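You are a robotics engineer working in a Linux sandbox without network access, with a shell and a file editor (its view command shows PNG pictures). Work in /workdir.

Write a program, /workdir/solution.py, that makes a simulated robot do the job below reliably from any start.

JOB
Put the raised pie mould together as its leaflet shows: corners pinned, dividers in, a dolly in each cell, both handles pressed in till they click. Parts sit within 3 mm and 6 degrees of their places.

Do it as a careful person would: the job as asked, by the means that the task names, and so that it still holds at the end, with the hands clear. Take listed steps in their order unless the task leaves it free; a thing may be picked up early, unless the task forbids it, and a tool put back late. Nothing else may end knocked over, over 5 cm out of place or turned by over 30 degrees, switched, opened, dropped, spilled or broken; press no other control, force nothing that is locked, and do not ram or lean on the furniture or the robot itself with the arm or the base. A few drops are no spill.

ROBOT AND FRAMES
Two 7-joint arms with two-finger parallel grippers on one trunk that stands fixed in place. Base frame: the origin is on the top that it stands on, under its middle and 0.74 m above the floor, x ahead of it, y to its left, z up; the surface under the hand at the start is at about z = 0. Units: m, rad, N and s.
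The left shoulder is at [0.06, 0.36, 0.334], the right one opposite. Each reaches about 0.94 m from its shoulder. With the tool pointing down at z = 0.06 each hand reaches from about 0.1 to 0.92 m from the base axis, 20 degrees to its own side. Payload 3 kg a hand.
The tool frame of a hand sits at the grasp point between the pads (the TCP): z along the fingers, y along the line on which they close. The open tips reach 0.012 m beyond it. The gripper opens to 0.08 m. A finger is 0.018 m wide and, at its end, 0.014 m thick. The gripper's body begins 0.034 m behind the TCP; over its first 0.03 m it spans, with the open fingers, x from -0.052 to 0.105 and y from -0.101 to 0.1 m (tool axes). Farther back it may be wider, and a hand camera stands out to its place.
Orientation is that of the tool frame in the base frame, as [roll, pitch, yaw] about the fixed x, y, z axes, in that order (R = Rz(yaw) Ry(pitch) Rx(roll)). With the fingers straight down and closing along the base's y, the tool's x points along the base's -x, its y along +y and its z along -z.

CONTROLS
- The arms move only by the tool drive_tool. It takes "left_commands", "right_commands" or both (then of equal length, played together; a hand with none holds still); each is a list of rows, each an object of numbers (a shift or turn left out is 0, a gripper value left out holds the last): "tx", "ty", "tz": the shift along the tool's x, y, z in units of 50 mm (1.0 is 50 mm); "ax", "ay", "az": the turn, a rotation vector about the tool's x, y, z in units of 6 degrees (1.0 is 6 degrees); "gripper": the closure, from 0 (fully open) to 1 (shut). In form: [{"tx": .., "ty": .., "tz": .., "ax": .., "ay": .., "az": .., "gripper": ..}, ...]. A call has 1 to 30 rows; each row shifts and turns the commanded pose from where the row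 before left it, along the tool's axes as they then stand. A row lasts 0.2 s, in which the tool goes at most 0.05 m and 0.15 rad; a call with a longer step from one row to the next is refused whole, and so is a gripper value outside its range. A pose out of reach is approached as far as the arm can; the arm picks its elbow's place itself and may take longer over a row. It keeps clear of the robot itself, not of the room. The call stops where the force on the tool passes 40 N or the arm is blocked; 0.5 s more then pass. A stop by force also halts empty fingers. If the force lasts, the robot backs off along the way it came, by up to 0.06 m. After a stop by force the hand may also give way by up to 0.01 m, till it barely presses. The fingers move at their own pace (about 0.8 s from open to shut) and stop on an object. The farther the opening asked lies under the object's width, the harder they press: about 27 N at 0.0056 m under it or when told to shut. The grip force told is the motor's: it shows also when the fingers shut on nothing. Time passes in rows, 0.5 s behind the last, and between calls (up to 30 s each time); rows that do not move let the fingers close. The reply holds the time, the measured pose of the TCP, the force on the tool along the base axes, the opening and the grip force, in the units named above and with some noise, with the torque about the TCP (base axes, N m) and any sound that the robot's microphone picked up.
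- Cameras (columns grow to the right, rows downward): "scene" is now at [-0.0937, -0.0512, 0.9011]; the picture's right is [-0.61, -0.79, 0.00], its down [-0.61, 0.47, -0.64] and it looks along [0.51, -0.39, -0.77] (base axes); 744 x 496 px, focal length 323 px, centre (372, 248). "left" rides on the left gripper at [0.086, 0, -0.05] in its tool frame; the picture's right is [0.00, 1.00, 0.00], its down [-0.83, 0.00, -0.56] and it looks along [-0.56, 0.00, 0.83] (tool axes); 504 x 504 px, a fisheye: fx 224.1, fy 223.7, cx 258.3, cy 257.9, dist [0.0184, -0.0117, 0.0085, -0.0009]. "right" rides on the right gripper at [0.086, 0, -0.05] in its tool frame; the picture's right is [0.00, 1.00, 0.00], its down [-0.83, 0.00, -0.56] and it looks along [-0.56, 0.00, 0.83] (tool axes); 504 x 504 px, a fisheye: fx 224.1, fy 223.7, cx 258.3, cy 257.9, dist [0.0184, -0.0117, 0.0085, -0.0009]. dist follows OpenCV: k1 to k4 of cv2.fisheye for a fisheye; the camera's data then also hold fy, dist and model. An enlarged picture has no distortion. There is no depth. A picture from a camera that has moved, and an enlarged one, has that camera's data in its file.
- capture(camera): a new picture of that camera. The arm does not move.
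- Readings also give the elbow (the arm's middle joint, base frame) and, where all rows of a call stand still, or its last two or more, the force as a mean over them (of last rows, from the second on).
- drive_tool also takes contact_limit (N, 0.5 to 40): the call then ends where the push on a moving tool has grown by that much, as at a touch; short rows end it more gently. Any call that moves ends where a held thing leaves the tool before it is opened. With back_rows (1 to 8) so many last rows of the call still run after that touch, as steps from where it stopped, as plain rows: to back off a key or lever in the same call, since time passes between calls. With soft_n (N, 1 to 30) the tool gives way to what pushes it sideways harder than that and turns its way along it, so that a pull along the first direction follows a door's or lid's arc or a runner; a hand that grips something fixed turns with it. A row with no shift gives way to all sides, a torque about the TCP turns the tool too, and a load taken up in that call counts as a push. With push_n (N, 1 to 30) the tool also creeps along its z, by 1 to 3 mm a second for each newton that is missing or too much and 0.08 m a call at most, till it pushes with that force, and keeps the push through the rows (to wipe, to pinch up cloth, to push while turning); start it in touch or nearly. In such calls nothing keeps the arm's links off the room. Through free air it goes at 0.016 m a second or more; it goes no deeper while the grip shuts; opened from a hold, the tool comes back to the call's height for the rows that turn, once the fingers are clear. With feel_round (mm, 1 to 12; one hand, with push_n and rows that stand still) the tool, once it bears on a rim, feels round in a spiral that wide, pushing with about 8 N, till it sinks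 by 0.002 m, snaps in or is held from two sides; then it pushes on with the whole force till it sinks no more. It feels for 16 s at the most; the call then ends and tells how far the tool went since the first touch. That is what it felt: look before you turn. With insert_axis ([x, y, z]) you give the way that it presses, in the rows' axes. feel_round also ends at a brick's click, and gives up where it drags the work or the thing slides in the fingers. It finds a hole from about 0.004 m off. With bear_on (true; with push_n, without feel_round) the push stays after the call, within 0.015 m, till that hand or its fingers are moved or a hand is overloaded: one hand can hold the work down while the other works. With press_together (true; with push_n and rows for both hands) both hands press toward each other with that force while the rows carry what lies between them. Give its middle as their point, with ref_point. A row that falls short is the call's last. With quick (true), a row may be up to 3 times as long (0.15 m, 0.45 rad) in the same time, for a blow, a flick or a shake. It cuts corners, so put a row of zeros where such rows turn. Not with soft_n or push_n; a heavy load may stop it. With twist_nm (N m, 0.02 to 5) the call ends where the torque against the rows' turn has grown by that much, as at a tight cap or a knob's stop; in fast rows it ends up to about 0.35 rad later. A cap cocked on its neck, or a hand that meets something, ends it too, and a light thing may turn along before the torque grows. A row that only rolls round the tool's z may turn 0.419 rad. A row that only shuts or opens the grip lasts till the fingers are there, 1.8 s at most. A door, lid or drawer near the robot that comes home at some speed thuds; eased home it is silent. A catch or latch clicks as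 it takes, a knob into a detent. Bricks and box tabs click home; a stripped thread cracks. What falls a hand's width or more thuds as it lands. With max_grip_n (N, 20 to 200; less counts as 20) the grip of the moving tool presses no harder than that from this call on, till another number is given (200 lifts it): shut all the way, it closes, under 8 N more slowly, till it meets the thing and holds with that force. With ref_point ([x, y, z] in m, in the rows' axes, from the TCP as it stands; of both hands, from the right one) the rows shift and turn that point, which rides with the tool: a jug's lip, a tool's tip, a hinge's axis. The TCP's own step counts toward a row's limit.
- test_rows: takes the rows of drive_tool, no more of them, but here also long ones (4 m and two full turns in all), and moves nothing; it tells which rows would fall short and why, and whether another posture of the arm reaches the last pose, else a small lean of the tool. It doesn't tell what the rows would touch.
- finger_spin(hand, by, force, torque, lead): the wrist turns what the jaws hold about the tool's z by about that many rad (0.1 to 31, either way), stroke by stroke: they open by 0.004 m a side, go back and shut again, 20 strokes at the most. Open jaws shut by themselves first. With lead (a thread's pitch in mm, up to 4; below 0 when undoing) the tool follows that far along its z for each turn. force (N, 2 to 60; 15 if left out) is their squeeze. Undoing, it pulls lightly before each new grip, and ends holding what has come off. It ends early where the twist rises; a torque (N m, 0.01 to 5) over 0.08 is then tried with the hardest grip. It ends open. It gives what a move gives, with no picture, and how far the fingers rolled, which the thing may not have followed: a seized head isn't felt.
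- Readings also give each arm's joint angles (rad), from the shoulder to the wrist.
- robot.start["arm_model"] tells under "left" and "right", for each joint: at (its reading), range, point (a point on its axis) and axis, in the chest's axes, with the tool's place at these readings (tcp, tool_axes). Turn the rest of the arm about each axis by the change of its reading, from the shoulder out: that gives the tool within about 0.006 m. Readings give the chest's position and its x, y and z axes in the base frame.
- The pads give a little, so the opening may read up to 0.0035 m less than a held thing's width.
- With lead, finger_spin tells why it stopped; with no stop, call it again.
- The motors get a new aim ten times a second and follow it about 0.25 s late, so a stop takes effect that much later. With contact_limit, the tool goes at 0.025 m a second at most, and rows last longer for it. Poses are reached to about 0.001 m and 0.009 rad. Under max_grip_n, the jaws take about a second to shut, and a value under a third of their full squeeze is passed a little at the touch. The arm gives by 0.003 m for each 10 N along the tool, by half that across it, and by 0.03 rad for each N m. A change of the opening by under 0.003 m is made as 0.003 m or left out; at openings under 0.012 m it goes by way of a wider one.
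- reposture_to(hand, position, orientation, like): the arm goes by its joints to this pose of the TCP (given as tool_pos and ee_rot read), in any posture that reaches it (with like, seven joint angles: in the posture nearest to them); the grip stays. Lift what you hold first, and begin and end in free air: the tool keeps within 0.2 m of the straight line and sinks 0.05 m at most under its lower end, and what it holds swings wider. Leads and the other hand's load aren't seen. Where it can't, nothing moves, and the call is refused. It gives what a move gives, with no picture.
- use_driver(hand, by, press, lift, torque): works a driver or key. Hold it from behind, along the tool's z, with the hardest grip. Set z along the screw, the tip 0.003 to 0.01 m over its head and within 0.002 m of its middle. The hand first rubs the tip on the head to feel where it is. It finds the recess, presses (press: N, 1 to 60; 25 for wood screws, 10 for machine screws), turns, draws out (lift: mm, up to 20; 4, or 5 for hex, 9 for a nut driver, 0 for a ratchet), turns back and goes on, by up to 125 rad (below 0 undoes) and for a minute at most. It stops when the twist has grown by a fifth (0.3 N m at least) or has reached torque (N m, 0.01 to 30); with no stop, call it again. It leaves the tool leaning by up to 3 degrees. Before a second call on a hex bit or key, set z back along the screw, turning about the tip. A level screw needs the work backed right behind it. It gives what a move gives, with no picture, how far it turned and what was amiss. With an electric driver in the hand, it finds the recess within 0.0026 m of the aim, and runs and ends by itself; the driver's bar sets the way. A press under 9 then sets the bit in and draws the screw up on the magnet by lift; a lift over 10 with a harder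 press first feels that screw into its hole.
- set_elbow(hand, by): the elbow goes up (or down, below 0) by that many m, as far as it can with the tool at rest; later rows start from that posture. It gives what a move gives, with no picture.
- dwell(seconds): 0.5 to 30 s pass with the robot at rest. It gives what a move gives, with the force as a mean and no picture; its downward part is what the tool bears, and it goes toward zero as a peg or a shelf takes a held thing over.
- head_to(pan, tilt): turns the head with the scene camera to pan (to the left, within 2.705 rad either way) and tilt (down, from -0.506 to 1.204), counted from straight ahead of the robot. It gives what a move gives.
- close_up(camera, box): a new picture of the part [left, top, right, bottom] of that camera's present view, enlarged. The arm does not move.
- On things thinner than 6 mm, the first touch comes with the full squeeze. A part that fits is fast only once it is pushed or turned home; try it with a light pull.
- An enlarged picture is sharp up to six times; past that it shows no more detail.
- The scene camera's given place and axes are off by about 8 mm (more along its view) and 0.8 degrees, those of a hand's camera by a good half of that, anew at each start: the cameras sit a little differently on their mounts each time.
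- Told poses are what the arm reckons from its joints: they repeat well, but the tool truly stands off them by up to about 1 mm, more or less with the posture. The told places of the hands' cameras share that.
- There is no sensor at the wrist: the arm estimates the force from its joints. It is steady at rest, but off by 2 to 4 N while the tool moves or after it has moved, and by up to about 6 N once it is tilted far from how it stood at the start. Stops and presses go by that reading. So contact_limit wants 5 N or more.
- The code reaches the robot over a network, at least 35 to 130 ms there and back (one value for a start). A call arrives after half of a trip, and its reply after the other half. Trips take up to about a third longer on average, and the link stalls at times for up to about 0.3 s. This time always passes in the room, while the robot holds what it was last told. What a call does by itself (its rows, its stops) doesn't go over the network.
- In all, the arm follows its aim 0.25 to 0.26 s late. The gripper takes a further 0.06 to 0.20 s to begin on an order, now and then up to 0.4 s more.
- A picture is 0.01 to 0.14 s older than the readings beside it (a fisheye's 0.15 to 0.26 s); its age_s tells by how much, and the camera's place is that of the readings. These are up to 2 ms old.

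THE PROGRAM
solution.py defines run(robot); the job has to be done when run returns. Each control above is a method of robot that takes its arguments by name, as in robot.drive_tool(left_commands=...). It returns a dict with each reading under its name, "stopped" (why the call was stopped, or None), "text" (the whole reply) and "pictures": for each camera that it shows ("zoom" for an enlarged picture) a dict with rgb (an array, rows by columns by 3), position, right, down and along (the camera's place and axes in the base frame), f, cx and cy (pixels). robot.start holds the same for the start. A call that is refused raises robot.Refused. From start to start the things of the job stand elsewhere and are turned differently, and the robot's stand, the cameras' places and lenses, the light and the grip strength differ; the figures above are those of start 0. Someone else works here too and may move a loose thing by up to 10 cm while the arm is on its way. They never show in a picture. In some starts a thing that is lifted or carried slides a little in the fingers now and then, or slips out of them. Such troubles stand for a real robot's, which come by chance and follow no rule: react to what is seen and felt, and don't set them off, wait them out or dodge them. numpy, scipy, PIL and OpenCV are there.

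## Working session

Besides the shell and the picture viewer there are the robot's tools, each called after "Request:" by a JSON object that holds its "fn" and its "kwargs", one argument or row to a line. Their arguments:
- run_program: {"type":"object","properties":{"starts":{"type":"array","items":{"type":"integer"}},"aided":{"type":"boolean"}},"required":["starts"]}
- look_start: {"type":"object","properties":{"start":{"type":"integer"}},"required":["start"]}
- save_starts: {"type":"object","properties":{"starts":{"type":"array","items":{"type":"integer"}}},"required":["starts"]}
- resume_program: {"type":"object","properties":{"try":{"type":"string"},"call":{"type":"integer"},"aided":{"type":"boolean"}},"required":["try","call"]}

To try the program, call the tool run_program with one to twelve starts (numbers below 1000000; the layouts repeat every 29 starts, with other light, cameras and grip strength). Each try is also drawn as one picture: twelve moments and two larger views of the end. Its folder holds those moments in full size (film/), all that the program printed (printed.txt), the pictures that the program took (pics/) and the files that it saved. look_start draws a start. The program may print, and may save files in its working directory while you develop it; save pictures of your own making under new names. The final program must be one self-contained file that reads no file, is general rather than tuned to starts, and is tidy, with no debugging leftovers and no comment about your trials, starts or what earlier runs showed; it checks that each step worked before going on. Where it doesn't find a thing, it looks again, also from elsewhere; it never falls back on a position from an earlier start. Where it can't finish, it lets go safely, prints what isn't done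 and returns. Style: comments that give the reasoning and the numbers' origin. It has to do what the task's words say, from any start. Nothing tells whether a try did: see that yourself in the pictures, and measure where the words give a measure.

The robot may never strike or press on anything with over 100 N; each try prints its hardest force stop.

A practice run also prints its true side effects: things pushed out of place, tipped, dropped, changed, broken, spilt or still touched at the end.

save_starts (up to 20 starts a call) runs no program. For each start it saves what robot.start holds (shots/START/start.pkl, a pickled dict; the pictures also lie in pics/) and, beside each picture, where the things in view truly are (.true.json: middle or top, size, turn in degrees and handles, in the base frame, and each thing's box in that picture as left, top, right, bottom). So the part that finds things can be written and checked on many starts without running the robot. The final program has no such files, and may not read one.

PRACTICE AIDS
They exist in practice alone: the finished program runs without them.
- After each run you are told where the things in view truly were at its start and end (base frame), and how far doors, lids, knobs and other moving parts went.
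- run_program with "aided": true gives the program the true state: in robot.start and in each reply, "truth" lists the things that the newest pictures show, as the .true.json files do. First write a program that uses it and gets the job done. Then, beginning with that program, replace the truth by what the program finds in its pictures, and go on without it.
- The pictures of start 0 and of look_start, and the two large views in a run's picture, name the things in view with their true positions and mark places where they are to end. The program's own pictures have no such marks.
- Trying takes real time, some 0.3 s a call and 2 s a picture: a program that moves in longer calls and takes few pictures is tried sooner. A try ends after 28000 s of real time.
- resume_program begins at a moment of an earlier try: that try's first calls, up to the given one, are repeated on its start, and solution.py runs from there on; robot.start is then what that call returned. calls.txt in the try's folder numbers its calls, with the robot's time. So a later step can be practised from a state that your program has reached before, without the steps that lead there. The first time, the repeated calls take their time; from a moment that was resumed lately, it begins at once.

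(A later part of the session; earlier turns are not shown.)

```bash
cd /workdir && cat src/a_head.py src/b_shape.py src/c_parts.py src/d_view.py
```

```text
"""Put the raised pie mould together in the order of its leaflet.

The hand camera finds and measures every thing by fitting its drawn edges to the
pictures.  A small planner picks a grasp and an arm posture for each part, because the
kit lies close to the arm's own foot and to a wall.  Lengths are in metres, except in
the drawings of the parts, which are in millimetres.
"""
import collections
import copy
import functools
import itertools
import re

import cv2
import numpy as np
from scipy.linalg import eigvalsh
from scipy.ndimage import gaussian_filter, maximum_filter1d
from scipy.spatial import ConvexHull
from scipy.spatial.distance import cdist
from scipy.spatial.transform import Rotation

MM = 0.001
PI = np.pi
RNG = np.random.default_rng(0)


class Trouble(Exception):
    """A step did not work; the text says what was seen or felt."""


# ----------------------------------------------------------------------------- poses

def pose(shift=(0, 0, 0), turn=(0, 0, 0)):
    """4 x 4 pose from a shift and a rotation vector."""
    T = np.eye(4)
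    T[:3, :3] = cv2.Rodrigues(np.array(turn, float))[0]
    T[:3, 3] = shift
    return T


def flat(x=0.0, y=0.0, z=0.0, yaw=0.0):
    return pose((x, y, z), (0, 0, yaw))


def moved(x):
    return pose(x[:3], x[3:6])


def inv(T):
    out = np.eye(4)
    out[:3, :3] = T[:3, :3].T
    out[:3, 3] = -T[:3, :3].T @ T[:3, 3]
    return out


def apply(T, points):
    return points @ T[:3, :3].T + T[:3, 3]


def raised(T, by):
    return flat(z=by) @ T


def turn_of(T):
    return Rotation.from_matrix(T[:3, :3]).as_rotvec()


def yaw_of(T):
    return np.arctan2(T[1, 0], T[0, 0])


def tilt_of(T):
    return np.arccos(np.clip(T[2, 2], -1, 1))


def upright(T, height=0.0):
    """The pose without its tilt; the point at that height on its axis stays put."""
    return flat(*(T @ flat(z=height))[:3, 3], yaw_of(T)) @ flat(z=-height)


def on_table(T):
    return flat(*T[:2, 3], 0, yaw_of(T))


def norm(v):
    return np.sqrt((np.asarray(v) ** 2).sum(-1))


def unit(v):
    return v / np.maximum(norm(v), 1e-12)[..., None]


def apart(A, B):
    return norm(A[:3, 3] - B[:3, 3])


def wrap(angle, period=2 * PI):
    return (angle + period / 2) % period - period / 2


def hand_down(yaw, lean=0.0):
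    """Tool pointing down with its camera side heading to yaw; lean > 0 lifts the camera."""
    return flat(yaw=yaw) @ pose(turn=(PI, 0, 0)) @ pose(turn=(0, lean, 0))


# ---------------------------------------------------------------------------- shapes

class Shape:
    """A drawing of a thing: edges for the camera, convex solids for hiding and hitting."""

    STEP = 0.6  # mm between edge points; pictures thin them out to a few pixels

    def __init__(self):
        self.points = np.zeros((0, 3))
        self.along = np.zeros((0, 3))
        self.radius = np.zeros(0)  # not 0: the point lies on the axis of a rounded edge
        self.solids = []
        self.boxes = []

    def add(self, points, along, radius=0.0):
        self.points = np.vstack([self.points, points * MM])
        self.along = np.vstack([self.along, unit(along) + 0 * points])
        self.radius = np.r_[self.radius, np.full(len(points), radius * MM)]

    def line(self, a, b, radius=0.0):
        a, b = np.array(a, float), np.array(b, float)
        n = int(norm(b - a) / self.STEP + 0.43)
        t = (np.arange(1, n - 1) + 0.5) / n
        for r in ((radius, -radius) if radius else (0,)):
            self.add(a + t[:, None] * (b - a), b - a, r)

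    def loop(self, corners):
        for a, b in zip(corners, corners[1:] + corners[:1]):
            self.line(a, b)

    def frame(self, x, y, z, half_x, half_y):
        self.loop([(x + i * half_x, y + j * half_y, z)
                   for i, j in ((1, 1), (-1, 1), (-1, -1), (1, -1))])

    def ring(self, x, y, z, r):
        a = np.linspace(0, 2 * PI, int(2 * PI * r / self.STEP), endpoint=False)
        c, s = np.cos(a), np.sin(a)
        self.add(np.c_[x + r * c, y + r * s, z + 0 * a], np.c_[-s, c, 0 * a])

    def solid(self, corners):
        corners = np.array(corners, float) * MM
        self.solids.append(np.unique(ConvexHull(corners).equations.round(7), axis=0))
        self.boxes.append((corners.min(0), corners.max(0)))

    def block(self, xs, ys, zs):
        self.solid(list(itertools.product(xs, ys, zs)))

    def plate(self, half_outline, thickness):
        """Edges of a plate in the x-z plane, from the right half of its outline."""
        outline = half_outline + [(-x, z) for x, z in half_outline[::-1]]
        for y in (-thickness / 2, thickness / 2):
            self.loop([(x, y, z) for x, z in outline])
        for x, z in outline:
            self.line((x, -thickness / 2, z), (x, thickness / 2, z))

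    def slab(self, half_outline, thickness):
        self.solid([(i * x, j * thickness / 2, z)
                    for x, z in half_outline for i in (-1, 1) for j in (-1, 1)])

    def turned(self, x, profile):
        """A convex body of revolution about an upright axis, from its (radius, z) rims."""
        a = np.linspace(0, 2 * PI, 20, endpoint=False)
        for r, z in profile:
            self.ring(x, 0, z, r)
        for (r0, z0), (r1, z1) in zip(profile, profile[1:]):
            if r0 == r1:
                self.line((x, 0, z0), (x, 0, z1), r0)
        self.solid(np.vstack([np.c_[x + r * np.cos(a), r * np.sin(a), z + 0 * a]
                              for r, z in profile]))

    def rounded(self, half_x, half_y, z0, z1, r):
        """A box whose edges are rounded with radius r: only its outline shows."""
        core = np.array(list(itertools.product((r - half_x, half_x - r),
                                               (r - half_y, half_y - r), (z0 + r, z1 - r))))
        for a, b in itertools.combinations(core, 2):
            if np.count_nonzero(a != b) == 1:
                self.line(a, b, r)
        ball = unit(np.array([d for d in itertools.product((0, 1, 2), repeat=3) if any(d)]))
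        self.solid(np.vstack([c + r * ball * np.sign(c - core.mean(0)) for c in core]))

    def bounds(self):
        return np.min(self.boxes, (0, 1)), np.max(self.boxes, (0, 1))

    def corners(self):
        return np.array(list(itertools.product(*zip(*self.bounds()))))

    def hides(self, eye, points, grow):
        """Which lines from the eye to the points (own frame) pass through the solids."""
        hidden = np.zeros(len(points), bool)
        low, high = self.bounds()
        beside = norm(np.cross(unit(points - eye), (low + high) / 2 - eye))
        if np.all(beside > norm(high - low) / 2):
            return hidden
        for planes in self.solids:
            start = planes[:, :3] @ eye + planes[:, 3] - grow
            rate = (points - eye) @ planes[:, :3].T
            t = -start / np.where(abs(rate) < 1e-12, 1e-12, rate)
            enter = np.where(rate <= -1e-12, t, 0).max(1, initial=0)
            leave = np.where(rate > -1e-12, t, 1).min(1, initial=1)
            hidden |= enter < leave
        return hidden



# -------------------------------------------------------------------------- drawings
# Sizes in mm, measured on the kit.  Each origin is the middle of the thing's underside.

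def draw_board(half_x, half_y, height):
    s = Shape()
    s.block((-half_x, half_x), (-half_y, half_y), (0, height))
    for k in (-1, 1):  # the corners are rounded, so the lines stop short of them
        s.line((5 - half_x, k * half_y, height), (half_x - 5, k * half_y, height))
        s.line((k * half_x, 5 - half_y, height), (k * half_x, half_y - 5, height))
    return s


def draw_base():
    s = draw_board(135.7, 49.85, 14)
    for k in (-1, 1):
        s.frame(0, k * 32, 14, 61.3, 3.3)
        s.frame(k * 90, 0, 14, 3.3, 19.3)
        s.frame(k * 120, 0, 14, 5.3, 16.3)
        s.ring(k * 90, 32, 14, 4.1)
        s.ring(k * 90, -32, 14, 4.1)
    return s


def draw_rack():
    s = draw_board(100, 105, 18)
    for k in (-1, 1):
        s.frame(0, 60 + k * 30, 18, 60.5, 2.4)
        s.frame(k * 56, -30, 18, 18.5, 2.4)
        s.frame(k * 56, -90, 18, 30.1, 2.0)
    return s


def draw_block():
    s = draw_board(65, 65, 32)
    for k in (-1, 1):
        s.ring(k * 22.4, -2, 32, 2.9)
        s.ring(k * 22.4, 43, 32, 2.9)
        s.frame(k * 41, -47, 32, 15.5, 4.6)
    return s


def draw_wall(outline, knuckle_x, knuckle_z):
    s = Shape()
    s.plate(outline, 4)
    s.slab(outline[:3], 4)
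    s.slab(outline[3:], 4)
    for x in (-knuckle_x, knuckle_x):
        s.turned(x, [(7.2, z) for z in knuckle_z])
        s.ring(x, 0, knuckle_z[1], 4.45)  # the funnel that takes the pin
    return s


def draw_short_wall():
    outline = [(16.5, 0), (18, 1.5), (18, 8), (23.6, 8), (23.6, 65.1), (21.1, 67.6)]
    return draw_wall(outline, 32, (8, 35.9))


def draw_long_wall():
    s = draw_wall([(58.5, 0), (60, 1.5), (60, 8), (79.3, 8), (81.8, 10.5), (81.8, 68)],
                  90, (37, 67.3))
    for x in (-33.8, -26.2, 26.2, 33.8):  # ribs for the dividers, on the -y face only
        s.block((x - 1.5, x + 1.5), (-5, -2), (8, 65))
        for side in (-1.5, 1.5):
            s.line((x + side, -5, 8), (x + side, -5, 63))
    return s


def draw_divider():
    s = Shape()
    outline = [(27.2, 0), (29.2, 2), (29.2, 56), (16, 56), (12.9, 78)]
    s.plate(outline, 2.9)
    s.slab(outline[:3], 2.9)
    s.slab(outline[3:], 2.9)
    return s


def draw_pin():
    s = Shape()
    s.turned(0, [(1.0, 0), (2.5, 3), (2.5, 67)])
    s.turned(0, [(7, 67), (7, 81), (5, 83)])
    return s


def draw_dolly():
    s = Shape()
    s.rounded(22.2, 22.2, 0.6, 51, 4.3)
    s.turned(0, [(8.85, 51), (8.85, 65.7)])
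    s.turned(0, [(8.85, 65.7), (13.4, 71), (13.4, 83.7), (8.1, 89.5)])
    return s


def draw_handle():
    s = Shape()
    s.rounded(23.9, 7.9, 8, 38, 3.5)
    tab = [(13.5, 0), (15, 1.5), (15, 8)]
    s.plate(tab, 8)
    s.slab(tab, 8)
    return s


def draw_leaflet():
    """From the middle of its lower edge; the sheet leans back on a wedge."""
    s = Shape()
    s.solid([(x, y, z) for x in (-210, 210) for y, z in ((0, 0), (190, 0), (190, 268), (0, 2))])
    s.line((-210, 0, 2), (210, 0, 2))
    for x in (-210, 210):
        s.line((x, 0, 2), (x, 95, 135))
    return s


def draw_finger():
    """In the tool's frame, with its pad's face at y = 0."""
    s = Shape()
    s.block((-8.9, 8.9), (0, 14.3), (-5.2, 10.3))
    slant = np.linspace((8.9, 8.15, 15.5, -5.2), (10, 18.1, 26.6, -24), 3)
    for ends in (slant[:2], slant[1:]):
        s.solid([(k * x, y, z) for k in (-1, 1) for x, *ys, z in ends for y in ys])
    s.block((-10, 10), (11, 27), (-40, -25))
    s.line((8.9, 1, 10.25), (8.9, 14.3, 10.25))
    s.line((8.9, 1, -5.2), (8.9, 9.4, -5.2))
    s.line((-8.9, 1, -5.2), (-8.9, 8.15, -5.2))
    s.line((8.9, 8.15, -5.2), (-8.9, 8.15, -5.2))
    s.line((8.9, 8.15, -5.2), (10, 18.1, -24))
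    s.line((8.9, 15.5, -5.2), (10, 26.6, -24))
    for y in (9.4, 14.3):
        s.line((8.9, y, -5.2), (8.9, y, 10.25))
    return s


def draw_palm():
    s = Shape()
    for half, zs in ((21, (-46, -34)), (25, (-65, -46)), (32, (-118, -65))):
        s.block((-half, half), (-104, 104), zs)
    s.block((-52, -24), (-17, 17), (-83, -45))     # plug
    s.block((-32, 32), (-92, 92), (-158, -118))    # cable and wrist buttons
    return s


def draw_camera():
    s = Shape()
    s.block((74, 113), (-14, 14), (-86, -49))
    s.block((28, 80), (-7, 7), (-105, -70))        # bracket
    return s


BASE, RACK, BLOCK = draw_base(), draw_rack(), draw_block()
LEAFLET, LEAFLET_SLOPE = draw_leaflet(), np.arctan2(266, 190)
FINGER, PALM, CAMERA = draw_finger(), draw_palm(), draw_camera()


# A way to take a part.  floor: height on the part down to which the fingertips go.  width: between
# the pads.  heading: of the tool's x in degrees, None for any.  shift: along that heading.
# slant: of the line on which the fingers close; with it, floor is the height of the TCP itself.
Hold = collections.namedtuple("Hold", "floor width heading shift slant", defaults=(0, 0, 0))


class Kind:
    """A sort of part.

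    turns:  in how many turns about the upright it fits its place; None for any
    gates:  heights above its place at which it has to meet a slot, a hole or a groove
    places: (x, y, z, yaw in degrees) on the base, from the leaflet's plan
    """

    def __init__(self, name, shape, holds, turns, gates, places):
        self.name, self.shape, self.holds, self.turns = name, shape, holds, turns
        self.gates = np.array(gates) * MM
        self.places = [in_mm(*place) for place in places]


def in_mm(x, y, z, yaw=0):
    return flat(x * MM, y * MM, z * MM, np.radians(yaw))


SHORT = Kind("short wall", draw_short_wall(), [Hold(47, 4)], 2, [8],
             [(90, 0, 6, 90), (-90, 0, 6, 90)])
LONG = Kind("long wall", draw_long_wall(), [Hold(48, 4)], 1, [32, 8],
            [(0, 32, 6, 0), (0, -32, 6, 180)])
PIN = Kind("pin", draw_pin(), [Hold(70, 14, None)], None, [67],
           [(x, y, 7) for x in (90, -90) for y in (32, -32)])
DIVIDER = Kind("divider", draw_divider(), [Hold(60, 3)], 2, [60],
               [(30, 0, 14, 90), (-30, 0, 14, 90)])
# The knob's two cones face each other at 0.72 rad: held so, the hand fits into a corner.
DOLLY = Kind("dolly", draw_dolly(),
             [Hold(71, 27, None), Hold(78, 29, None, 0, 0.72), Hold(78, 29, None, 0, -0.72)],
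             4, [78], [(0, 0, 14), (60, 0, 14), (-60, 0, 14)])
# Beside the short wall there is room only for fingers that hold a handle by its ends.
HANDLE = Kind("handle", draw_handle(),
              [Hold(22, 48, 90), Hold(24, 48, 90, 4), Hold(24, 48, 90, -4), Hold(20, 16)], 2, [8],
              [(120, 0, 6, 90), (-120, 0, 6, 90)])
ORDER = (SHORT, LONG, PIN, DIVIDER, DOLLY, HANDLE)

# The slots and holes of the two wooden holders in which the kit stands.
IN_RACK = ([(LONG, in_mm(0, y, 10)) for y in (30, 90)]
           + [(SHORT, in_mm(x, -30, 10)) for x in (-56, 56)]
           + [(DIVIDER, in_mm(x, -90, 9)) for x in (-56, 56)])
IN_BLOCK = ([(PIN, in_mm(x, y, 6)) for x in (-22.4, 22.4) for y in (-2, 43)]
            + [(HANDLE, in_mm(x, -47, 24)) for x in (-41, 41)])

TABLE = Shape()
TABLE.block((-2000, 2000), (-2000, 2000), (-100, 0))

# -------------------------------------------------------------------------- pictures

class View:
    """One picture, the pose of its camera and the (shape, pose) pairs of the hand in it."""

    def __init__(self, picture, camera, hand=()):
        self.data, self.camera, self.hand = picture, camera, list(hand)
        self.rgb = np.asarray(picture["rgb"])
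        # Ratios of brightness do not depend on the light; the 12 keeps grain in the dark low.
        self.log = np.log(self.rgb.astype(np.float32) + 12)
        self.fisheye = picture.get("model") == "fisheye"

    def pixels(self, P):
        """Pixel places of points given in the camera's frame."""
        d = self.data
        if self.fisheye:
            r = np.hypot(P[..., 0], P[..., 1]) + 1e-12
            angle = np.arctan2(r, P[..., 2])
            scale = angle * np.polyval([*d["dist"][::-1], 1], np.minimum(angle, 1.6) ** 2) / r
        else:
            scale = 1 / np.maximum(P[..., 2], 1e-6)
        centre = [d["cx"] - 0.5, d["cy"] - 0.5]  # arrays count from a pixel's middle
        return P[..., :2] * scale[..., None] * [d["f"], d.get("fy", d["f"])] + centre

    def shows(self, uv, rim=4):
        size = np.array(self.rgb.shape[1::-1])
        inside = np.all((uv > rim) & (uv < size - 1 - rim), -1)
        if self.fisheye:  # the lens draws a disc of 254 px radius
            inside &= norm(uv - [self.data["cx"], self.data["cy"]]) < 252 - rim
        return inside


def seen_edges(view, shape, T, screens):
    """Edge points of a shape (T: shape to camera) that the view shows, 3 px or more apart."""
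    eye = inv(T)[:3, 3]
    points = shape.points + shape.radius[:, None] * unit(np.cross(shape.along, shape.points - eye))
    uv = view.pixels(apply(T, points))
    run = view.pixels(apply(T, points + shape.along * Shape.STEP * MM)) - uv
    length = np.minimum(norm(run), 3) * view.shows(uv)
    keep = np.flatnonzero(np.diff(np.floor(np.cumsum(length) / 3), prepend=0))
    keep = keep[~shape.hides(eye, points[keep], -0.1 * MM)]
    for screen, S in screens:
        keep = keep[~screen.hides(inv(S)[:3, 3], apply(inv(S) @ T, points[keep]), 0.7 * MM)]
    return points[keep], uv[keep], unit(run[keep])


def edge_strength(view, uv, run, reach, taps):
    """Contrast across the drawn edges, from -reach to +reach pixels off them."""
    pitch = reach / (taps // 2)
    blur = max(0.6, 0.6 * float(np.median(pitch)))
    image = cv2.GaussianBlur(view.log, (0, 0), blur)
    steps = (np.arange(taps + 2) - taps // 2 - 1) * pitch[:, None]
    across = uv[:, None] + steps[..., None] * (run[:, None, ::-1] * [-1, 1])
    profile = 0
    for side in (-1.5, 0, 1.5):
        at = (across + side * run[:, None]).astype(np.float32)
        profile = profile + cv2.remap(image, at, None, cv2.INTER_CUBIC,
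                                      borderMode=cv2.BORDER_REPLICATE) / 3
    slope = norm(profile[:, 2:] - profile[:, :-2]) / (2 * pitch[:, None])
    return slope * np.hypot(blur, 0.8)


class Fit:
    """Fits numbers x (0 = as expected) so that drawn edges fall on edges in the pictures.

    Each sight is (view, shape, place, screens): place(x) is the shape's pose in the camera's
    frame, screens are the (shape, pose) pairs that may hide it.  spread says how far each
    number may be off.  support is the share of the drawn edges that were found, in the
    direction where it is least: a thing that has slid along its long edges keeps those.
    """

    TAPS = 41
    FAINT = 0.035  # contrast at which an edge counts half; grain and wood stay below it

    def __init__(self, sights, spread):
        self.sights = sights
        self.spread = np.array(spread, float)
        self.x = np.zeros(len(spread))
        self.support, self.count = 0.0, 0
        width = 1.0
        while width > 0.02 and self.search(width) > 6:
            width *= 0.4
        for _ in range(3):
            self.settle()

    def gather(self, width):
        """Per edge point: pixels moved per unit of x, reach in pixels, contrasts, direction."""
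        out = []
        for view, shape, place, screens in self.sights:
            points, uv, run = seen_edges(view, shape, place(self.x), screens)
            if len(points):
                normal = run[:, ::-1] * [-1, 1]
                J = np.stack([((view.pixels(apply(place(self.x + d), points)) - uv) * normal).sum(1)
                              for d in 1e-6 * np.eye(len(self.x))], 1) / 1e-6
                reach = np.clip(2.5 * width * norm(J * self.spread), 5, 150)
                out.append((J, reach, edge_strength(view, uv, run, reach, self.TAPS), run))
        return [np.concatenate(column) for column in zip(*out)] if out else None

    def search(self, width):
        """Try many x at once and take the best; returns the reach in pixels that it had."""
        data = self.gather(width)
        if data is None:
            return 0
        J, reach, contrast, _ = (a[::len(data[0]) // 500 + 1] for a in data)
        half = self.TAPS // 2
        crest = contrast / (maximum_filter1d(contrast, 5, axis=1) + 1e-9)
        merit = crest ** 2 * contrast ** 2 / (contrast ** 2 + (2 * self.FAINT) ** 2)
        merit[:, [0, -1]] = merit.mean(1, keepdims=True)
        best, cloud = np.zeros((1, len(self.x))), width * self.spread
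        for count in (2000, 700, 400):
            tries = best[RNG.integers(len(best), size=count)]
            tries = np.vstack([best, tries + RNG.normal(size=tries.shape) * cloud])
            tap = np.clip(np.rint(tries @ (J.T * half / reach)).astype(int) + half, 0, 2 * half)
            score = merit[np.arange(len(J)), tap].mean(1)
            score -= 0.003 * (((self.x + tries) / self.spread) ** 2).sum(1)
            best, cloud = tries[np.argsort(-score)[:12]], cloud * 0.3
        self.x = self.x + best[0]
        return np.percentile(reach, 75)

    def settle(self):
        """Least squares on the nearest crests of contrast, to a fraction of a pixel."""
        data = self.gather(0)
        if data is None:
            return
        J, reach, contrast, run = data
        left, mid, right = contrast[:, :-2], contrast[:, 1:-1], contrast[:, 2:]
        merit = ((mid > left) & (mid >= right)) * mid ** 2 / (mid ** 2 + self.FAINT ** 2)
        tap = np.arange(1, self.TAPS - 1) - self.TAPS // 2
        tap = tap + np.clip((right - left) / np.maximum(2 * (2 * mid - left - right), 1e-9), -1, 1)
        where = tap * reach[:, None] / (self.TAPS // 2)
        rows, step = np.arange(len(J)), 0 * self.x
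        prior = 3 / self.spread ** 2  # neighbours on an edge err alike: three count as one
        for gate in (2.0, 1.5, 1.0, 1.0):
            off = where - (J @ step)[:, None]
            near = merit * np.exp(-0.5 * (off / gate) ** 2)
            pick = near.argmax(1)
            weight = near[rows, pick]
            H = (J.T * weight) @ J + np.diag(prior)
            step = np.linalg.solve(H, (J.T * weight) @ where[rows, pick] - prior * self.x)
        self.x = self.x + step
        found = (merit * mid)[rows, pick] / (contrast.max(1) + 1e-9)
        found *= np.exp(-0.5 * (off[rows, pick] / 0.7) ** 2)
        self.support = eigvalsh((run.T * found) @ run, run.T @ run + np.eye(2))[0]
        self.count = len(J)
```

```bash
cd /workdir && cat src/e_scene.py src/f_arm.py tools/devhooks.py tools/build.py tools/sv.py && python tools/build.py dev
```

```text
# ----------------------------------------------------------------------------- scene

# A fit's support is 0.5 to 0.7 where the thing is, and 0.2 to 0.35 where it is not.
SURE, LIKELY = 0.45, 0.37
UNSEEN = -1.0


class Thing:
    """A shape at a pose.  It moves with its holder: the rack, block, base or hand."""

    def __init__(self, name, shape, T, holder=None, kind=None):
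        self.name, self.shape, self.kind = name, shape, kind
        self.width = None    # between the pads, while it is held
        self.astray = False  # a part that stands neither on the table nor down in a slot
        self.put(T, holder)

    def put(self, T, holder):
        self.holder = holder
        self.local = inv(pose_of(holder)) @ T

    @property
    def pose(self):
        return pose_of(self.holder) @ self.local

    def corners(self):
        return apply(self.pose, self.shape.corners())


def pose_of(holder):
    return holder.pose if holder else np.eye(4)


class TopView:
    """The table from above, on a grid, at any height; made from several pictures."""

    CELL = 0.003
    XS, YS = np.arange(-0.1, 0.8, CELL), np.arange(-1.0, 0.7, CELL)

    def __init__(self, views, load=None):
        self.views = views
        self.clear = np.ones(views[0].rgb.shape[:2], np.uint8)
        if load:  # a part in the hand covers the same pixels in every picture
            uv = views[-1].pixels(apply(inv(views[-1].camera) @ load.pose, load.shape.points))
            cv2.fillConvexPoly(self.clear, cv2.convexHull(uv.astype(np.int32)), 0)
            self.clear = cv2.erode(self.clear, np.ones((21, 21)))
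        self.layers = {}

    def layer(self, cue, z):
        """A cue at height z (mm), as a mean in which the nearest cameras count most."""
        if (cue, z) not in self.layers:
            grid = np.stack(np.meshgrid(self.XS, self.YS, z * MM, indexing="ij"), -1)[:, :, 0]
            total, weights = 0, 1.0
            for view in self.views:
                P = apply(inv(view.camera), grid)
                uv = view.pixels(P).astype(np.float32)
                # Most of a picture is grey table: its median takes out light and colour cast.
                grey = np.median(view.log[40:300, 100:400], (0, 1))
                image = cv2.remap(view.log, uv, None, cv2.INTER_LINEAR) - grey
                weight = view.shows(uv, 6) * cv2.remap(self.clear, uv, None, 0) / norm(P) ** 5
                total, weights = total + weight * getattr(self, cue)(image), weights + weight
            self.layers[cue, z] = gaussian_filter(total / weights, 0.7)
        return self.layers[cue, z]

    @staticmethod
    def wood(image):
        return np.clip((image[..., 0] - image[..., 2] - 0.15) / 0.3, 0, 1)

    @staticmethod
    def light(image):
        return np.clip(image.mean(2), -0.6, 0.6)

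    @staticmethod
    def edge(image):
        """+1 on an edge along x, -1 on one along y: twice its heading, as a complex number."""
        gx, gy = np.gradient(image, axis=(0, 1))
        doubled = ((gy - 1j * gx) ** 2).mean(2)
        return doubled / (abs(doubled) + 0.04 ** 2)

    def scan(self, probes, yaws, allowed):
        """Yield score and pose where a pattern of (cue, weight, z, points) probes fits best."""
        best = np.full(allowed.shape, -9, np.float32)
        heading = np.zeros(allowed.shape)
        pad, (rows, columns) = 90, allowed.shape
        for yaw in yaws:
            score = np.zeros_like(best)
            for cue, weight, z, points in probes:
                spin = np.exp(-2j * yaw) if cue == "edge" else 1
                field = (self.layer(cue, z) * spin).real * weight / len(points)
                field = np.pad(field.astype(np.float32), pad)
                cells = points * MM @ flat(yaw=yaw)[:2, :2].T / self.CELL
                for i, j in np.rint(cells).astype(int) + pad:
                    score += field[i:i + rows, j:j + columns]
            heading[score > best] = yaw
            best = np.maximum(best, score)
        best[~allowed] = -9
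        while best.max() > 0:
            i, j = np.unravel_index(best.argmax(), best.shape)
            yield best[i, j], flat(self.XS[i], self.YS[j], 0, heading[i, j])
            best[max(i - 5, 0):i + 6, max(j - 5, 0):j + 6] = -9

    def table_side(self):
        """y of the table's right edge: the one long line along x beyond the arm's foot."""
        score = self.layer("edge", 0).real[(self.XS > 0.08) & (self.XS < 0.6)].mean(0)
        score[self.YS > FOOT[1, 3] - 0.15] = 0
        note('side', self.YS[score.argmax()].round(3), score.max().round(2))
        return self.YS[score.argmax()] if score.max() > 0.25 else None

    def nearest(self, T):
        return sorted(self.views, key=lambda view: apart(view.camera, T))[:2]

    def inside(self, T, low, high):
        grid = np.stack(np.meshgrid(self.XS, self.YS, 0, indexing="ij"), -1)[:, :, 0]
        P = apply(inv(T), grid)
        return np.all((P > low) & (P < high), -1)


def rim(half_x, half_y, count):
    """Points round a rectangle."""
    t = np.linspace(-1, 1, count, endpoint=False)
    one = np.ones(count)
    return np.c_[np.r_[t, one, -t, -one] * half_x, np.r_[-one, t, one, -t] * half_y]


def level_edges(items, z, weights):
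    """Probes for the edges at height z (mm) that run along x and along y."""
    points = np.vstack([apply(T, shape.points) for shape, T in items]) / MM
    along = np.vstack([shape.along @ T[:3, :3].T for shape, T in items])
    found = [points[(abs(points[:, 2] - z) < 1) & (abs(along[:, k]) > 0.9), :2] for k in (0, 1)]
    return [("edge", sign * weight, z, spots[::len(spots) // 40 + 1])
            for sign, weight, spots in zip((1, -1), weights, found) if weight and len(spots)]


def pattern(shape, riders):
    """How to search the top view for a shape: its probes and the headings to try."""
    if shape is LEAFLET:  # its white margin against the darker table; it faces the robot
        probes = [("light", sign, 3, np.c_[np.linspace(-200, 200, 16), np.full(16, 2 + 6 * sign)])
                  for sign in (1, -1)]
        for z, sign in itertools.product((25, 50, 85), (1, -1)):
            x, y = 210 - 6 * sign, z / np.tan(LEAFLET_SLOPE)
            probes.append(("light", sign / 3, z, np.array([(x, y), (-x, y)])))
        return probes, np.arange(-0.4, 0.4, 0.02) - PI / 2
    if shape is DOLLY.shape:  # wood within its knob and body, none round them
        rings = ((0.5, 85, 6), (0.3, 50, 16), (0.2, 3, 16), (-0.3, 85, 26), (-0.4, 50, 30),
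                 (-0.3, 3, 30))
        return [("wood", w, z, rim(r, r, 3)) for w, z, r in rings], np.arange(0, PI / 2, 0.13)
    x, y, z = np.rint(shape.bounds()[1] / MM)
    items = [(shape, np.eye(4))] + [(part.shape, part.local) for part in riders]
    wall_tops = level_edges(items, z + 60, (0.5, 0))
    if shape is BASE:
        return level_edges(items[:1], z, (0.7, 0.7)) + wall_tops, np.arange(0, 2 * PI, 0.04)
    probes = [("wood", 0.6, z, rim(x - 6, y - 6, 5)), ("wood", 0.4, z, rim(0.57 * x, 0.57 * y, 2)),
              ("wood", -0.5, z, rim(x + 6, y + 6, 4)), ("wood", -0.5, 3, rim(x + 6, y + 6, 4))]
    for part in riders:  # black handles and brass heads tell the block's front from its back
        if part.kind in (HANDLE, PIN):
            weight, height = (-0.2, 50) if part.kind is HANDLE else (0.03, 85)
            probes.append(("wood", weight, height, part.local[None, :2, 3] / MM))
    return probes + level_edges(items[:1], z, (0.15, 0.15)) + wall_tops, np.arange(0, 2 * PI, 0.05)


class Scene:
    """What is known of the table."""

    def __init__(self):
        self.things = []
        self.base, self.rack, self.block = (
            Thing(name, shape, np.eye(4))
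            for name, shape in (("base", BASE), ("rack", RACK), ("block", BLOCK)))
        self.side = UNSEEN  # y of the table's right edge; the room's wall stands just beyond it
        self.back = 1.0   # x of the wall behind the table
        self.left = 0.8   # y from which on the other kit lies

    def riders(self, holder):
        return [thing for thing in self.things if thing.holder is holder]

    def imagine(self):
        """A copy of the scene in which things can be moved about, and each thing's twin in it."""
        later, twin = copy.copy(self), {thing: copy.copy(thing) for thing in self.things}
        later.things, later.base = list(twin.values()), twin[self.base]
        for thing in later.things:
            thing.holder = twin.get(thing.holder, thing.holder)
        return later, twin

    def loose(self, kind):
        return [part for part in self.things if part.kind is kind and part.holder is not self.base]

    def open_places(self, kind):
        """Empty places on the base, the farthest from the arm's foot first."""
        taken = [part.local for part in self.riders(self.base) if part.kind is kind]
        places = [T for T in kind.places if all(apart(T, other) > 0.02 for other in taken)]
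        return sorted(places, key=lambda T: -apart(self.base.pose @ T, FOOT))

    def screens(self, view, member):
        """What may hide a thing in a picture."""
        return view.hand + [(other.shape, inv(view.camera) @ other.pose)
                            for other in self.things if other is not member]

    def measure(self, thing, views, spread, pivot=None, alone=False):
        """Fit a thing's pose.  spread: (x, y, z in mm, turns in mrad) in the pivot's frame."""
        pivot = thing.pose if pivot is None else pivot
        members, sights = [thing] + ([] if alone else self.riders(thing)), []
        for view, member in itertools.product(views, members):
            A, B = inv(view.camera) @ pivot, inv(pivot) @ member.pose
            sights.append((view, member.shape, lambda x, A=A, B=B: A @ moved(x) @ B,
                           self.screens(view, member)))
        fit = Fit(sights, np.maximum(spread, 1e-3) * 0.001)
        fit.pose = pivot @ moved(fit.x) @ inv(pivot) @ thing.pose
        note('   fit', thing.name, 'held' * (type(thing.holder).__name__ == 'Arm') + 'alone' * alone, (fit.x * 1000).round(1), 'sup %.2f n %d' % (fit.support, fit.count))
        return fit

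    def measure_on_table(self, thing, views, far=3):
        """Fit a thing that may have slid on the table by some mm."""
        swing = 0.7 * far / abs(thing.shape.corners()[:, :2]).max()  # as far at its ends
        return self.measure(thing, views, (far, far, 0.7, 2, 2, swing),
                            flat(*thing.corners().mean(0)[:2]))

    def find(self, thing, top, known):
        """Put a thing where the top view shows it; False if it is nowhere to be seen.

        A thing that is known already is sought round its last place and heading.
        """
        probes, yaws = pattern(thing.shape, self.riders(thing))
        before, allowed = thing.pose, top.inside(np.eye(4), -2, (2, self.left + 0.1, 2))
        if known:
            allowed &= top.inside(on_table(before), -0.16, 0.16)
            yaws = yaws if thing.kind else yaws[abs(wrap(yaws - yaw_of(before))) < 1.2]
        for other in self.things:
            if other is not thing and not other.holder:
                low, high = other.shape.bounds()
                allowed &= ~top.inside(other.pose, low - 0.018, high + 0.018)
        best = 0, None
        for score, T in itertools.islice(top.scan(probes, yaws, allowed), 5):
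            thing.put(T, None)
            fit = self.measure_on_table(thing, top.nearest(T), 4)
            note('      score %.2f' % score)
            likely = fit.support > LIKELY or thing.shape is LEAFLET  # that is drawn only roughly
            if likely and score + fit.support > max(best[0], 1.05):
                best = score + fit.support, on_table(fit.pose)
        thing.put(best[1] if best[0] else before, None)
        note('find', thing.name, best[0], thing.pose[:2, 3], np.degrees(yaw_of(thing.pose)))
        return best[0] > 0

# ------------------------------------------------------------------- arm's geometry
# The right arm of robot.start["arm_model"], as Denavit-Hartenberg rows (a, d, sin alpha).

FOOT = flat(0.06, -0.36, 0.001)
ROWS = ((0, 0.333, 0), (0, 0, -1), (0, 0.316, 1), (0.0825, 0, 1),
        (-0.0825, 0.384, -1), (0, 0, 1), (0.088, 0, 1))
TOOL = flat(z=0.207)
SIGN, ZERO = np.array([1, 1, 1, -1, 1, -1, 1]), np.array([0, 0, 0, 0, 0, PI, PI])
LOW = np.array([-2.862, -1.727, -2.862, 0.105, -2.862, -0.575, -3.647])
HIGH = np.array([2.862, 1.727, 2.862, 3.036, 2.862, 3.124, 2.076])
JOINT_ROOM = 0.03
REST = np.array([0, -0.5, 0, 1.85, 0, 1.8, 0])  # hand 0.6 m up, above the other arm's work

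# Its outline as chains of balls: (joint frame, radius, from, to, how many), in mm.
LIMBS = ((0, 75, (-80, 35, 30), (-80, -35, 30), 2), (0, 76, (0, 0, 20), (0, 0, 50), 2),
         (0, 64, (0, 0, 90), (0, 0, 120), 2),
         (1, 60, (0, 0, -180), (0, 0, -150), 2), (1, 60, (0, 0, -120), (0, -80, 0), 5),
         (2, 60, (0, 0, -40), (0, 0, 40), 3), (2, 60, (0, 0, 80), (0, -120, 0), 5),
         (2, 60, (0, -170, 0), (0, -170, 0), 1), (3, 60, (0, 0, -90), (82, 55, 0), 4),
         (4, 60, (0, 0, 0), (0, 0, 0), 1), (4, 60, (0, 0, 55), (-82, 80, 0), 4),
         (5, 58, (0, 0, -260), (0, 35, -180), 3), (5, 42, (0, 75, -140), (0, 90, -50), 4),
         (5, 55, (0, 75, 0), (0, 10, 0), 3), (6, 52, (44, 0, 0), (44, 0, 0), 1),
         (7, 50, (0, 0, -20), (0, 0, 85), 4))
BALL_FRAME = np.concatenate([[frame] * n for frame, _, _, _, n in LIMBS])
BALL_RADIUS = np.concatenate([[radius] * n for _, radius, _, _, n in LIMBS]) * MM
BALL_MIDDLE = np.concatenate([np.linspace(a, b, n) for _, _, a, b, n in LIMBS]) * MM


def link(i, angle):
    a, d, sin_alpha = ROWS[i]
    c, s = np.cos(angle), np.sin(angle)
    T = np.tile(flat(z=d), np.shape(angle) + (1, 1))
    T[..., 0, 0], T[..., 0, 1], T[..., 1, 0], T[..., 1, 1] = c, -s, s, c
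    return pose((a, 0, 0), (sin_alpha * PI / 2, 0, 0)) @ T


def joint_room(q):
    return np.minimum(q - LOW, HIGH - q).min(-1)


class Linkage:
    """Kinematics of one arm; the left one is the mirror image of the right."""

    def __init__(self, name):
        self.name = name
        self.side = np.array([1, 1 if name == "right" else -1, 1])
        self.mirror = np.outer([*self.side, 1], [*self.side, 1])

    def chain(self, q):
        """Frames of the foot, the seven joints and the tool, for one posture or many."""
        angle = np.asarray(q) * SIGN + ZERO
        frames = [np.tile(FOOT, angle.shape[:-1] + (1, 1))]
        for i in range(7):
            frames.append(frames[-1] @ link(i, angle[..., i]))
        return np.stack(frames + [frames[-1] @ TOOL], -3) * self.mirror

    def balls(self, frames):
        at = frames[..., BALL_FRAME, :, :]
        return (at[..., :3, :3] @ (BALL_MIDDLE * self.side)[..., None])[..., 0] + at[..., :3, 3]

    def postures(self, T, count=130):
        """Postures that put the tool at T: closed form for each of many angles of joint 7."""
        T = T * self.mirror
        t7 = np.tile(np.linspace(LOW[6], HIGH[6], count) + PI, 4)
        wrist_over, shoulder = np.repeat([0, 0, 1, 1], count), np.repeat([1, -1, 1, -1], count)
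        R6 = T[:3, :3] @ link(6, t7)[:, :3, :3].swapaxes(1, 2)
        wrist = (T @ inv(TOOL))[:3, 3] - ROWS[6][0] * R6[:, :, 0]
        v = np.einsum("nij,ni->nj", R6, raised(FOOT, ROWS[0][1])[:3, 3] - wrist)
        upper, crank, fore = ROWS[2][1], ROWS[3][0], ROWS[4][1]
        l1, l2 = np.hypot(upper, crank), np.hypot(fore, crank)
        with np.errstate(invalid="ignore"):  # out of reach gives NaN, which fails the last test
            t4 = np.arccos((l1 ** 2 + l2 ** 2 - norm(v) ** 2) / (2 * l1 * l2))
            t4 -= PI + np.arctan2(crank, upper) + np.arctan2(crank, fore)
            a = crank - crank * np.cos(t4) - upper * np.sin(t4)
            b = crank * np.sin(t4) - upper * np.cos(t4) - fore
            t5 = np.arcsin(v[:, 2] / a)
            t5 = np.where(wrist_over, PI - t5, t5)
            t6 = np.arctan2(b, a * np.cos(t5)) - np.arctan2(v[:, 1], v[:, 0])
            R3 = R6 @ (link(3, t4) @ link(4, t5) @ link(5, t6))[:, :3, :3].swapaxes(1, 2)
            t2 = shoulder * np.arccos(np.clip(R3[:, 2, 2], -1, 1))
            t1 = np.arctan2(shoulder * R3[:, 1, 2], shoulder * R3[:, 0, 2])
            t3 = np.arctan2(shoulder * R3[:, 2, 1], -shoulder * R3[:, 2, 0])
            q = (np.stack([t1, t2, t3, t4, t5, t6, t7], 1) - ZERO) * SIGN
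            q = wrap(q - (LOW + HIGH) / 2) + (LOW + HIGH) / 2
            return q[joint_room(q) > JOINT_ROOM]

    def follow(self, q, T):
        """Postures after a short straight move to T by least joint motion, as drive_tool goes."""
        for _ in range(3):
            F = self.chain(q) * self.mirror
            axes, tool, goal = F[:, 1:8, :3, 2] * SIGN[:, None], F[:, 8], T * self.mirror
            J = np.concatenate([np.cross(axes, tool[:, None, :3, 3] - F[:, 1:8, :3, 3]), axes], 2)
            turn = np.cross(tool[:, :3, :3], goal[None, :3, :3], axis=1).sum(2) / 2
            miss = np.concatenate([goal[:3, 3] - tool[:, :3, 3], turn], 1)[..., None]
            q = q + (J @ np.linalg.solve(J.swapaxes(1, 2) @ J + 1e-6 * np.eye(6), miss))[..., 0]
        return q


# ------------------------------------------------------------------------ free room

class Boxes:
    """Boxes with their middles, axes and half sizes."""

    def __init__(self, middle, axes, half):
        self.middle, self.axes, self.half = middle, axes, half

    @staticmethod
    def of(items):
        rows = [(apply(T, (low + high) / 2), T[:3, :3], (high - low) / 2)
                for shape, T in items for low, high in shape.boxes]
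        return Boxes(*map(np.array, zip(*rows)))

    def to_points(self, points):
        """Distance from each point to the nearest box."""
        local = points @ np.hstack(self.axes) - (self.middle[:, None] @ self.axes).ravel()
        beyond = np.maximum(abs(local) - self.half.ravel(), 0) ** 2
        return np.sqrt((beyond[..., 0::3] + beyond[..., 1::3] + beyond[..., 2::3]).min(-1))

    def lowest(self, poses):
        """Height of the lowest corner, for each pose of these boxes."""
        up = poses[:, 2, :3]
        reach = (abs(up @ self.axes) * self.half[:, None]).sum(2)
        return (self.middle @ up.T - reach).min(0) + poses[:, 2, 3]

    def to_boxes(self, other, poses, enough=0.04):
        """For each pose of the other boxes, a lower bound on their distance from these."""
        middle = other.middle @ poses[:, :3, :3].swapaxes(1, 2) + poses[:, None, :3, 3]
        local = middle @ np.hstack(self.axes) - (self.middle[:, None] @ self.axes).ravel()
        local = local.reshape(*middle.shape[:2], -1, 3)
        rough = norm(np.maximum(abs(local) - self.half, 0)) - norm(other.half)[:, None]
        n, i, j = np.nonzero(rough < enough)
        R = self.axes[j].swapaxes(1, 2) @ poses[n, :3, :3] @ other.axes[i]
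        d, mine, theirs = local[n, i, j], self.half[j], other.half[i]
        gap_a = abs(d) - mine - (abs(R) @ theirs[..., None])[..., 0]
        gap_b = abs(d[:, None] @ R)[:, 0] - theirs - (mine[:, None] @ abs(R))[:, 0]
        out = np.full(len(poses), enough)
        np.minimum.at(out, n, np.maximum(norm(np.maximum(gap_a, 0)), norm(np.maximum(gap_b, 0))))
        return out


def hand_shapes(gap):
    fingers = [(FINGER, flat(yaw=k * PI) @ flat(y=gap / 2)) for k in (0, 1)]
    return fingers + [(PALM, np.eye(4)), (CAMERA, np.eye(4))]


class Room:
    """How much free room an arm has among the things, with an opening and perhaps a load."""

    def __init__(self, scene, arm, gap, without=None, load=None):
        self.arm = arm
        fixed, sheet, wedge = Shape(), Shape(), Shape()
        fixed.block((-2000, 2000), (-2000, scene.side / MM - 15), (0, 2000))  # side wall
        fixed.block((scene.back / MM, 2000), (-2000, 2000), (0, 2000))        # back wall
        fixed.block((-110, 80), (-28, 28), (0, 102))                          # camera mast
        fixed.block((-120, 0), (-18, 18), (0, 1000))
        fixed.block((100, 700), (scene.left / MM, 900), (0, 50))              # the other kit
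        sheet.block((-210, 210), (0, 327), (-60, 2))
        wedge.block((-210, 210), (95, 190), (0, 133))
        resting = arm.other.chain(arm.other.q)
        self.other = arm.other.balls(resting)
        large = [(fixed, np.eye(4))] + [(shape, resting[8] @ T) for shape, T in hand_shapes(0.08)]
        small = [(TABLE, np.eye(4))]
        for thing in scene.things:
            if thing.shape is LEAFLET:
                large += [(wedge, thing.pose), (sheet, thing.pose @ pose(turn=(LEAFLET_SLOPE, 0, 0)))]
            elif without is None or without not in (thing, thing.holder):
                small.append((thing.shape, thing.pose))
        self.large, self.small = Boxes.of(large), Boxes.of(small)
        self.hand = Boxes.of(hand_shapes(gap) + ([load] if load else []))

    def for_hand(self, tools):
        """Room round the hand; less is counted near the large things, which are known roughly."""
        return np.minimum(self.large.to_boxes(self.hand, tools, 0.044) - 0.004,
                          self.small.to_boxes(self.hand, tools))

    def for_arm(self, frames):
        """Room between the arm and the things, the other arm, itself and its own hand."""
        balls, r = self.arm.balls(frames), BALL_RADIUS
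        trunk, moving = BALL_FRAME <= 2, BALL_FRAME > 0
        wrist, before_wrist = slice(-12, None), slice(0, -9)
        room = (self.large.to_points(balls[:, moving]) - r[moving]).min(1)
        n, k = np.nonzero((balls[..., 2] - r < 0.15) & ~trunk)
        np.minimum.at(room, n, self.small.to_points(balls[n, k]) - r[k])
        itself = norm(balls[:, wrist, None] - balls[:, None, trunk]) - r[trunk] - r[wrist, None]
        other = cdist(balls[:, ~trunk].reshape(-1, 3), self.other) - r
        other = other.min(1).reshape(len(balls), -1) - r[~trunk]
        both = np.concatenate([balls[:, before_wrist], self.other + 0 * balls], 1)
        hand = self.hand.to_points((both - frames[:, 8, None, :3, 3]) @ frames[:, 8, :3, :3])
        hand = hand - np.r_[r[before_wrist], r]
        return np.min([room, itself.min((1, 2)), other.min(1), hand.min(1)], 0)

import pickle,time,traceback
np.set_printoptions(precision=3,suppress=True,linewidth=250)
_log=[];_shots=[];_state={}
def note(*a):
    with open('log.txt','a') as f: print('[%d]'%len(_shots),*a,file=f)
def keep(arm,view):
    sc=_state.get('scene')
    _shots.append(dict(data={k:v for k,v in view.data.items() if k!='rgb'},png=cv2.imencode('.png',view.rgb)[1],camera=view.camera,mount=arm.mount,told_mount=arm.told_mount,gap=arm.gap,q=arm.q,tool=arm.tool,
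        things=[(t.name,t.pose,t.holder.name if t.holder else None) for t in sc.things] if sc else [],room=(sc.side,getattr(sc,'back',None),getattr(sc,'left',None)) if sc else None))
def hook(*a): pass
def save(): pickle.dump(_shots,open('shots.pkl','wb'))
if 'run' in globals():
    _run=run
    def run(robot):
        t=time.process_time()
        try: _run(robot)
        except Exception: print(traceback.format_exc()[-700:])
        note('cpu',time.process_time()-t);save()
"""build.py dev|final [extra.py]: concatenates src/*.py into solution.py"""
import sys,glob,re
mode=sys.argv[1]
s=''.join(open(f).read().strip('\n')+'\n\n\n' for f in sorted(glob.glob('/workdir/src/*.py'))).rstrip('\n')+'\n'
if mode=='final':
    s='\n'.join(l for l in s.split('\n') if not re.match(r'\s*(note|keep)\(',l) and not l.endswith('#dev'))
else:
    s+='\n\n'+open('/workdir/tools/devhooks.py').read()
    for f in sys.argv[2:]: s+='\n\n'+open(f).read()
compile(s,'solution.py','exec')
open('/workdir/solution.py','w').write(s)
# sv.py run cols scale idx... (negative scale: no overlay)
exec(open('/workdir/tools/dev.py').read())
S=shots(sys.argv[1]);sc=float(sys.argv[3]);idx=[]
for a in sys.argv[4:]:
    if ':' in a: x,y=a.split(':'); idx+=list(range(int(x),min(int(y),len(S))))
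    else: idx.append(int(a))
sheet([overlay(sview(S[i]),sscene(S[i]) if sc>0 else Scene(),abs(sc),str(i)) for i in idx],int(sys.argv[2]))
```

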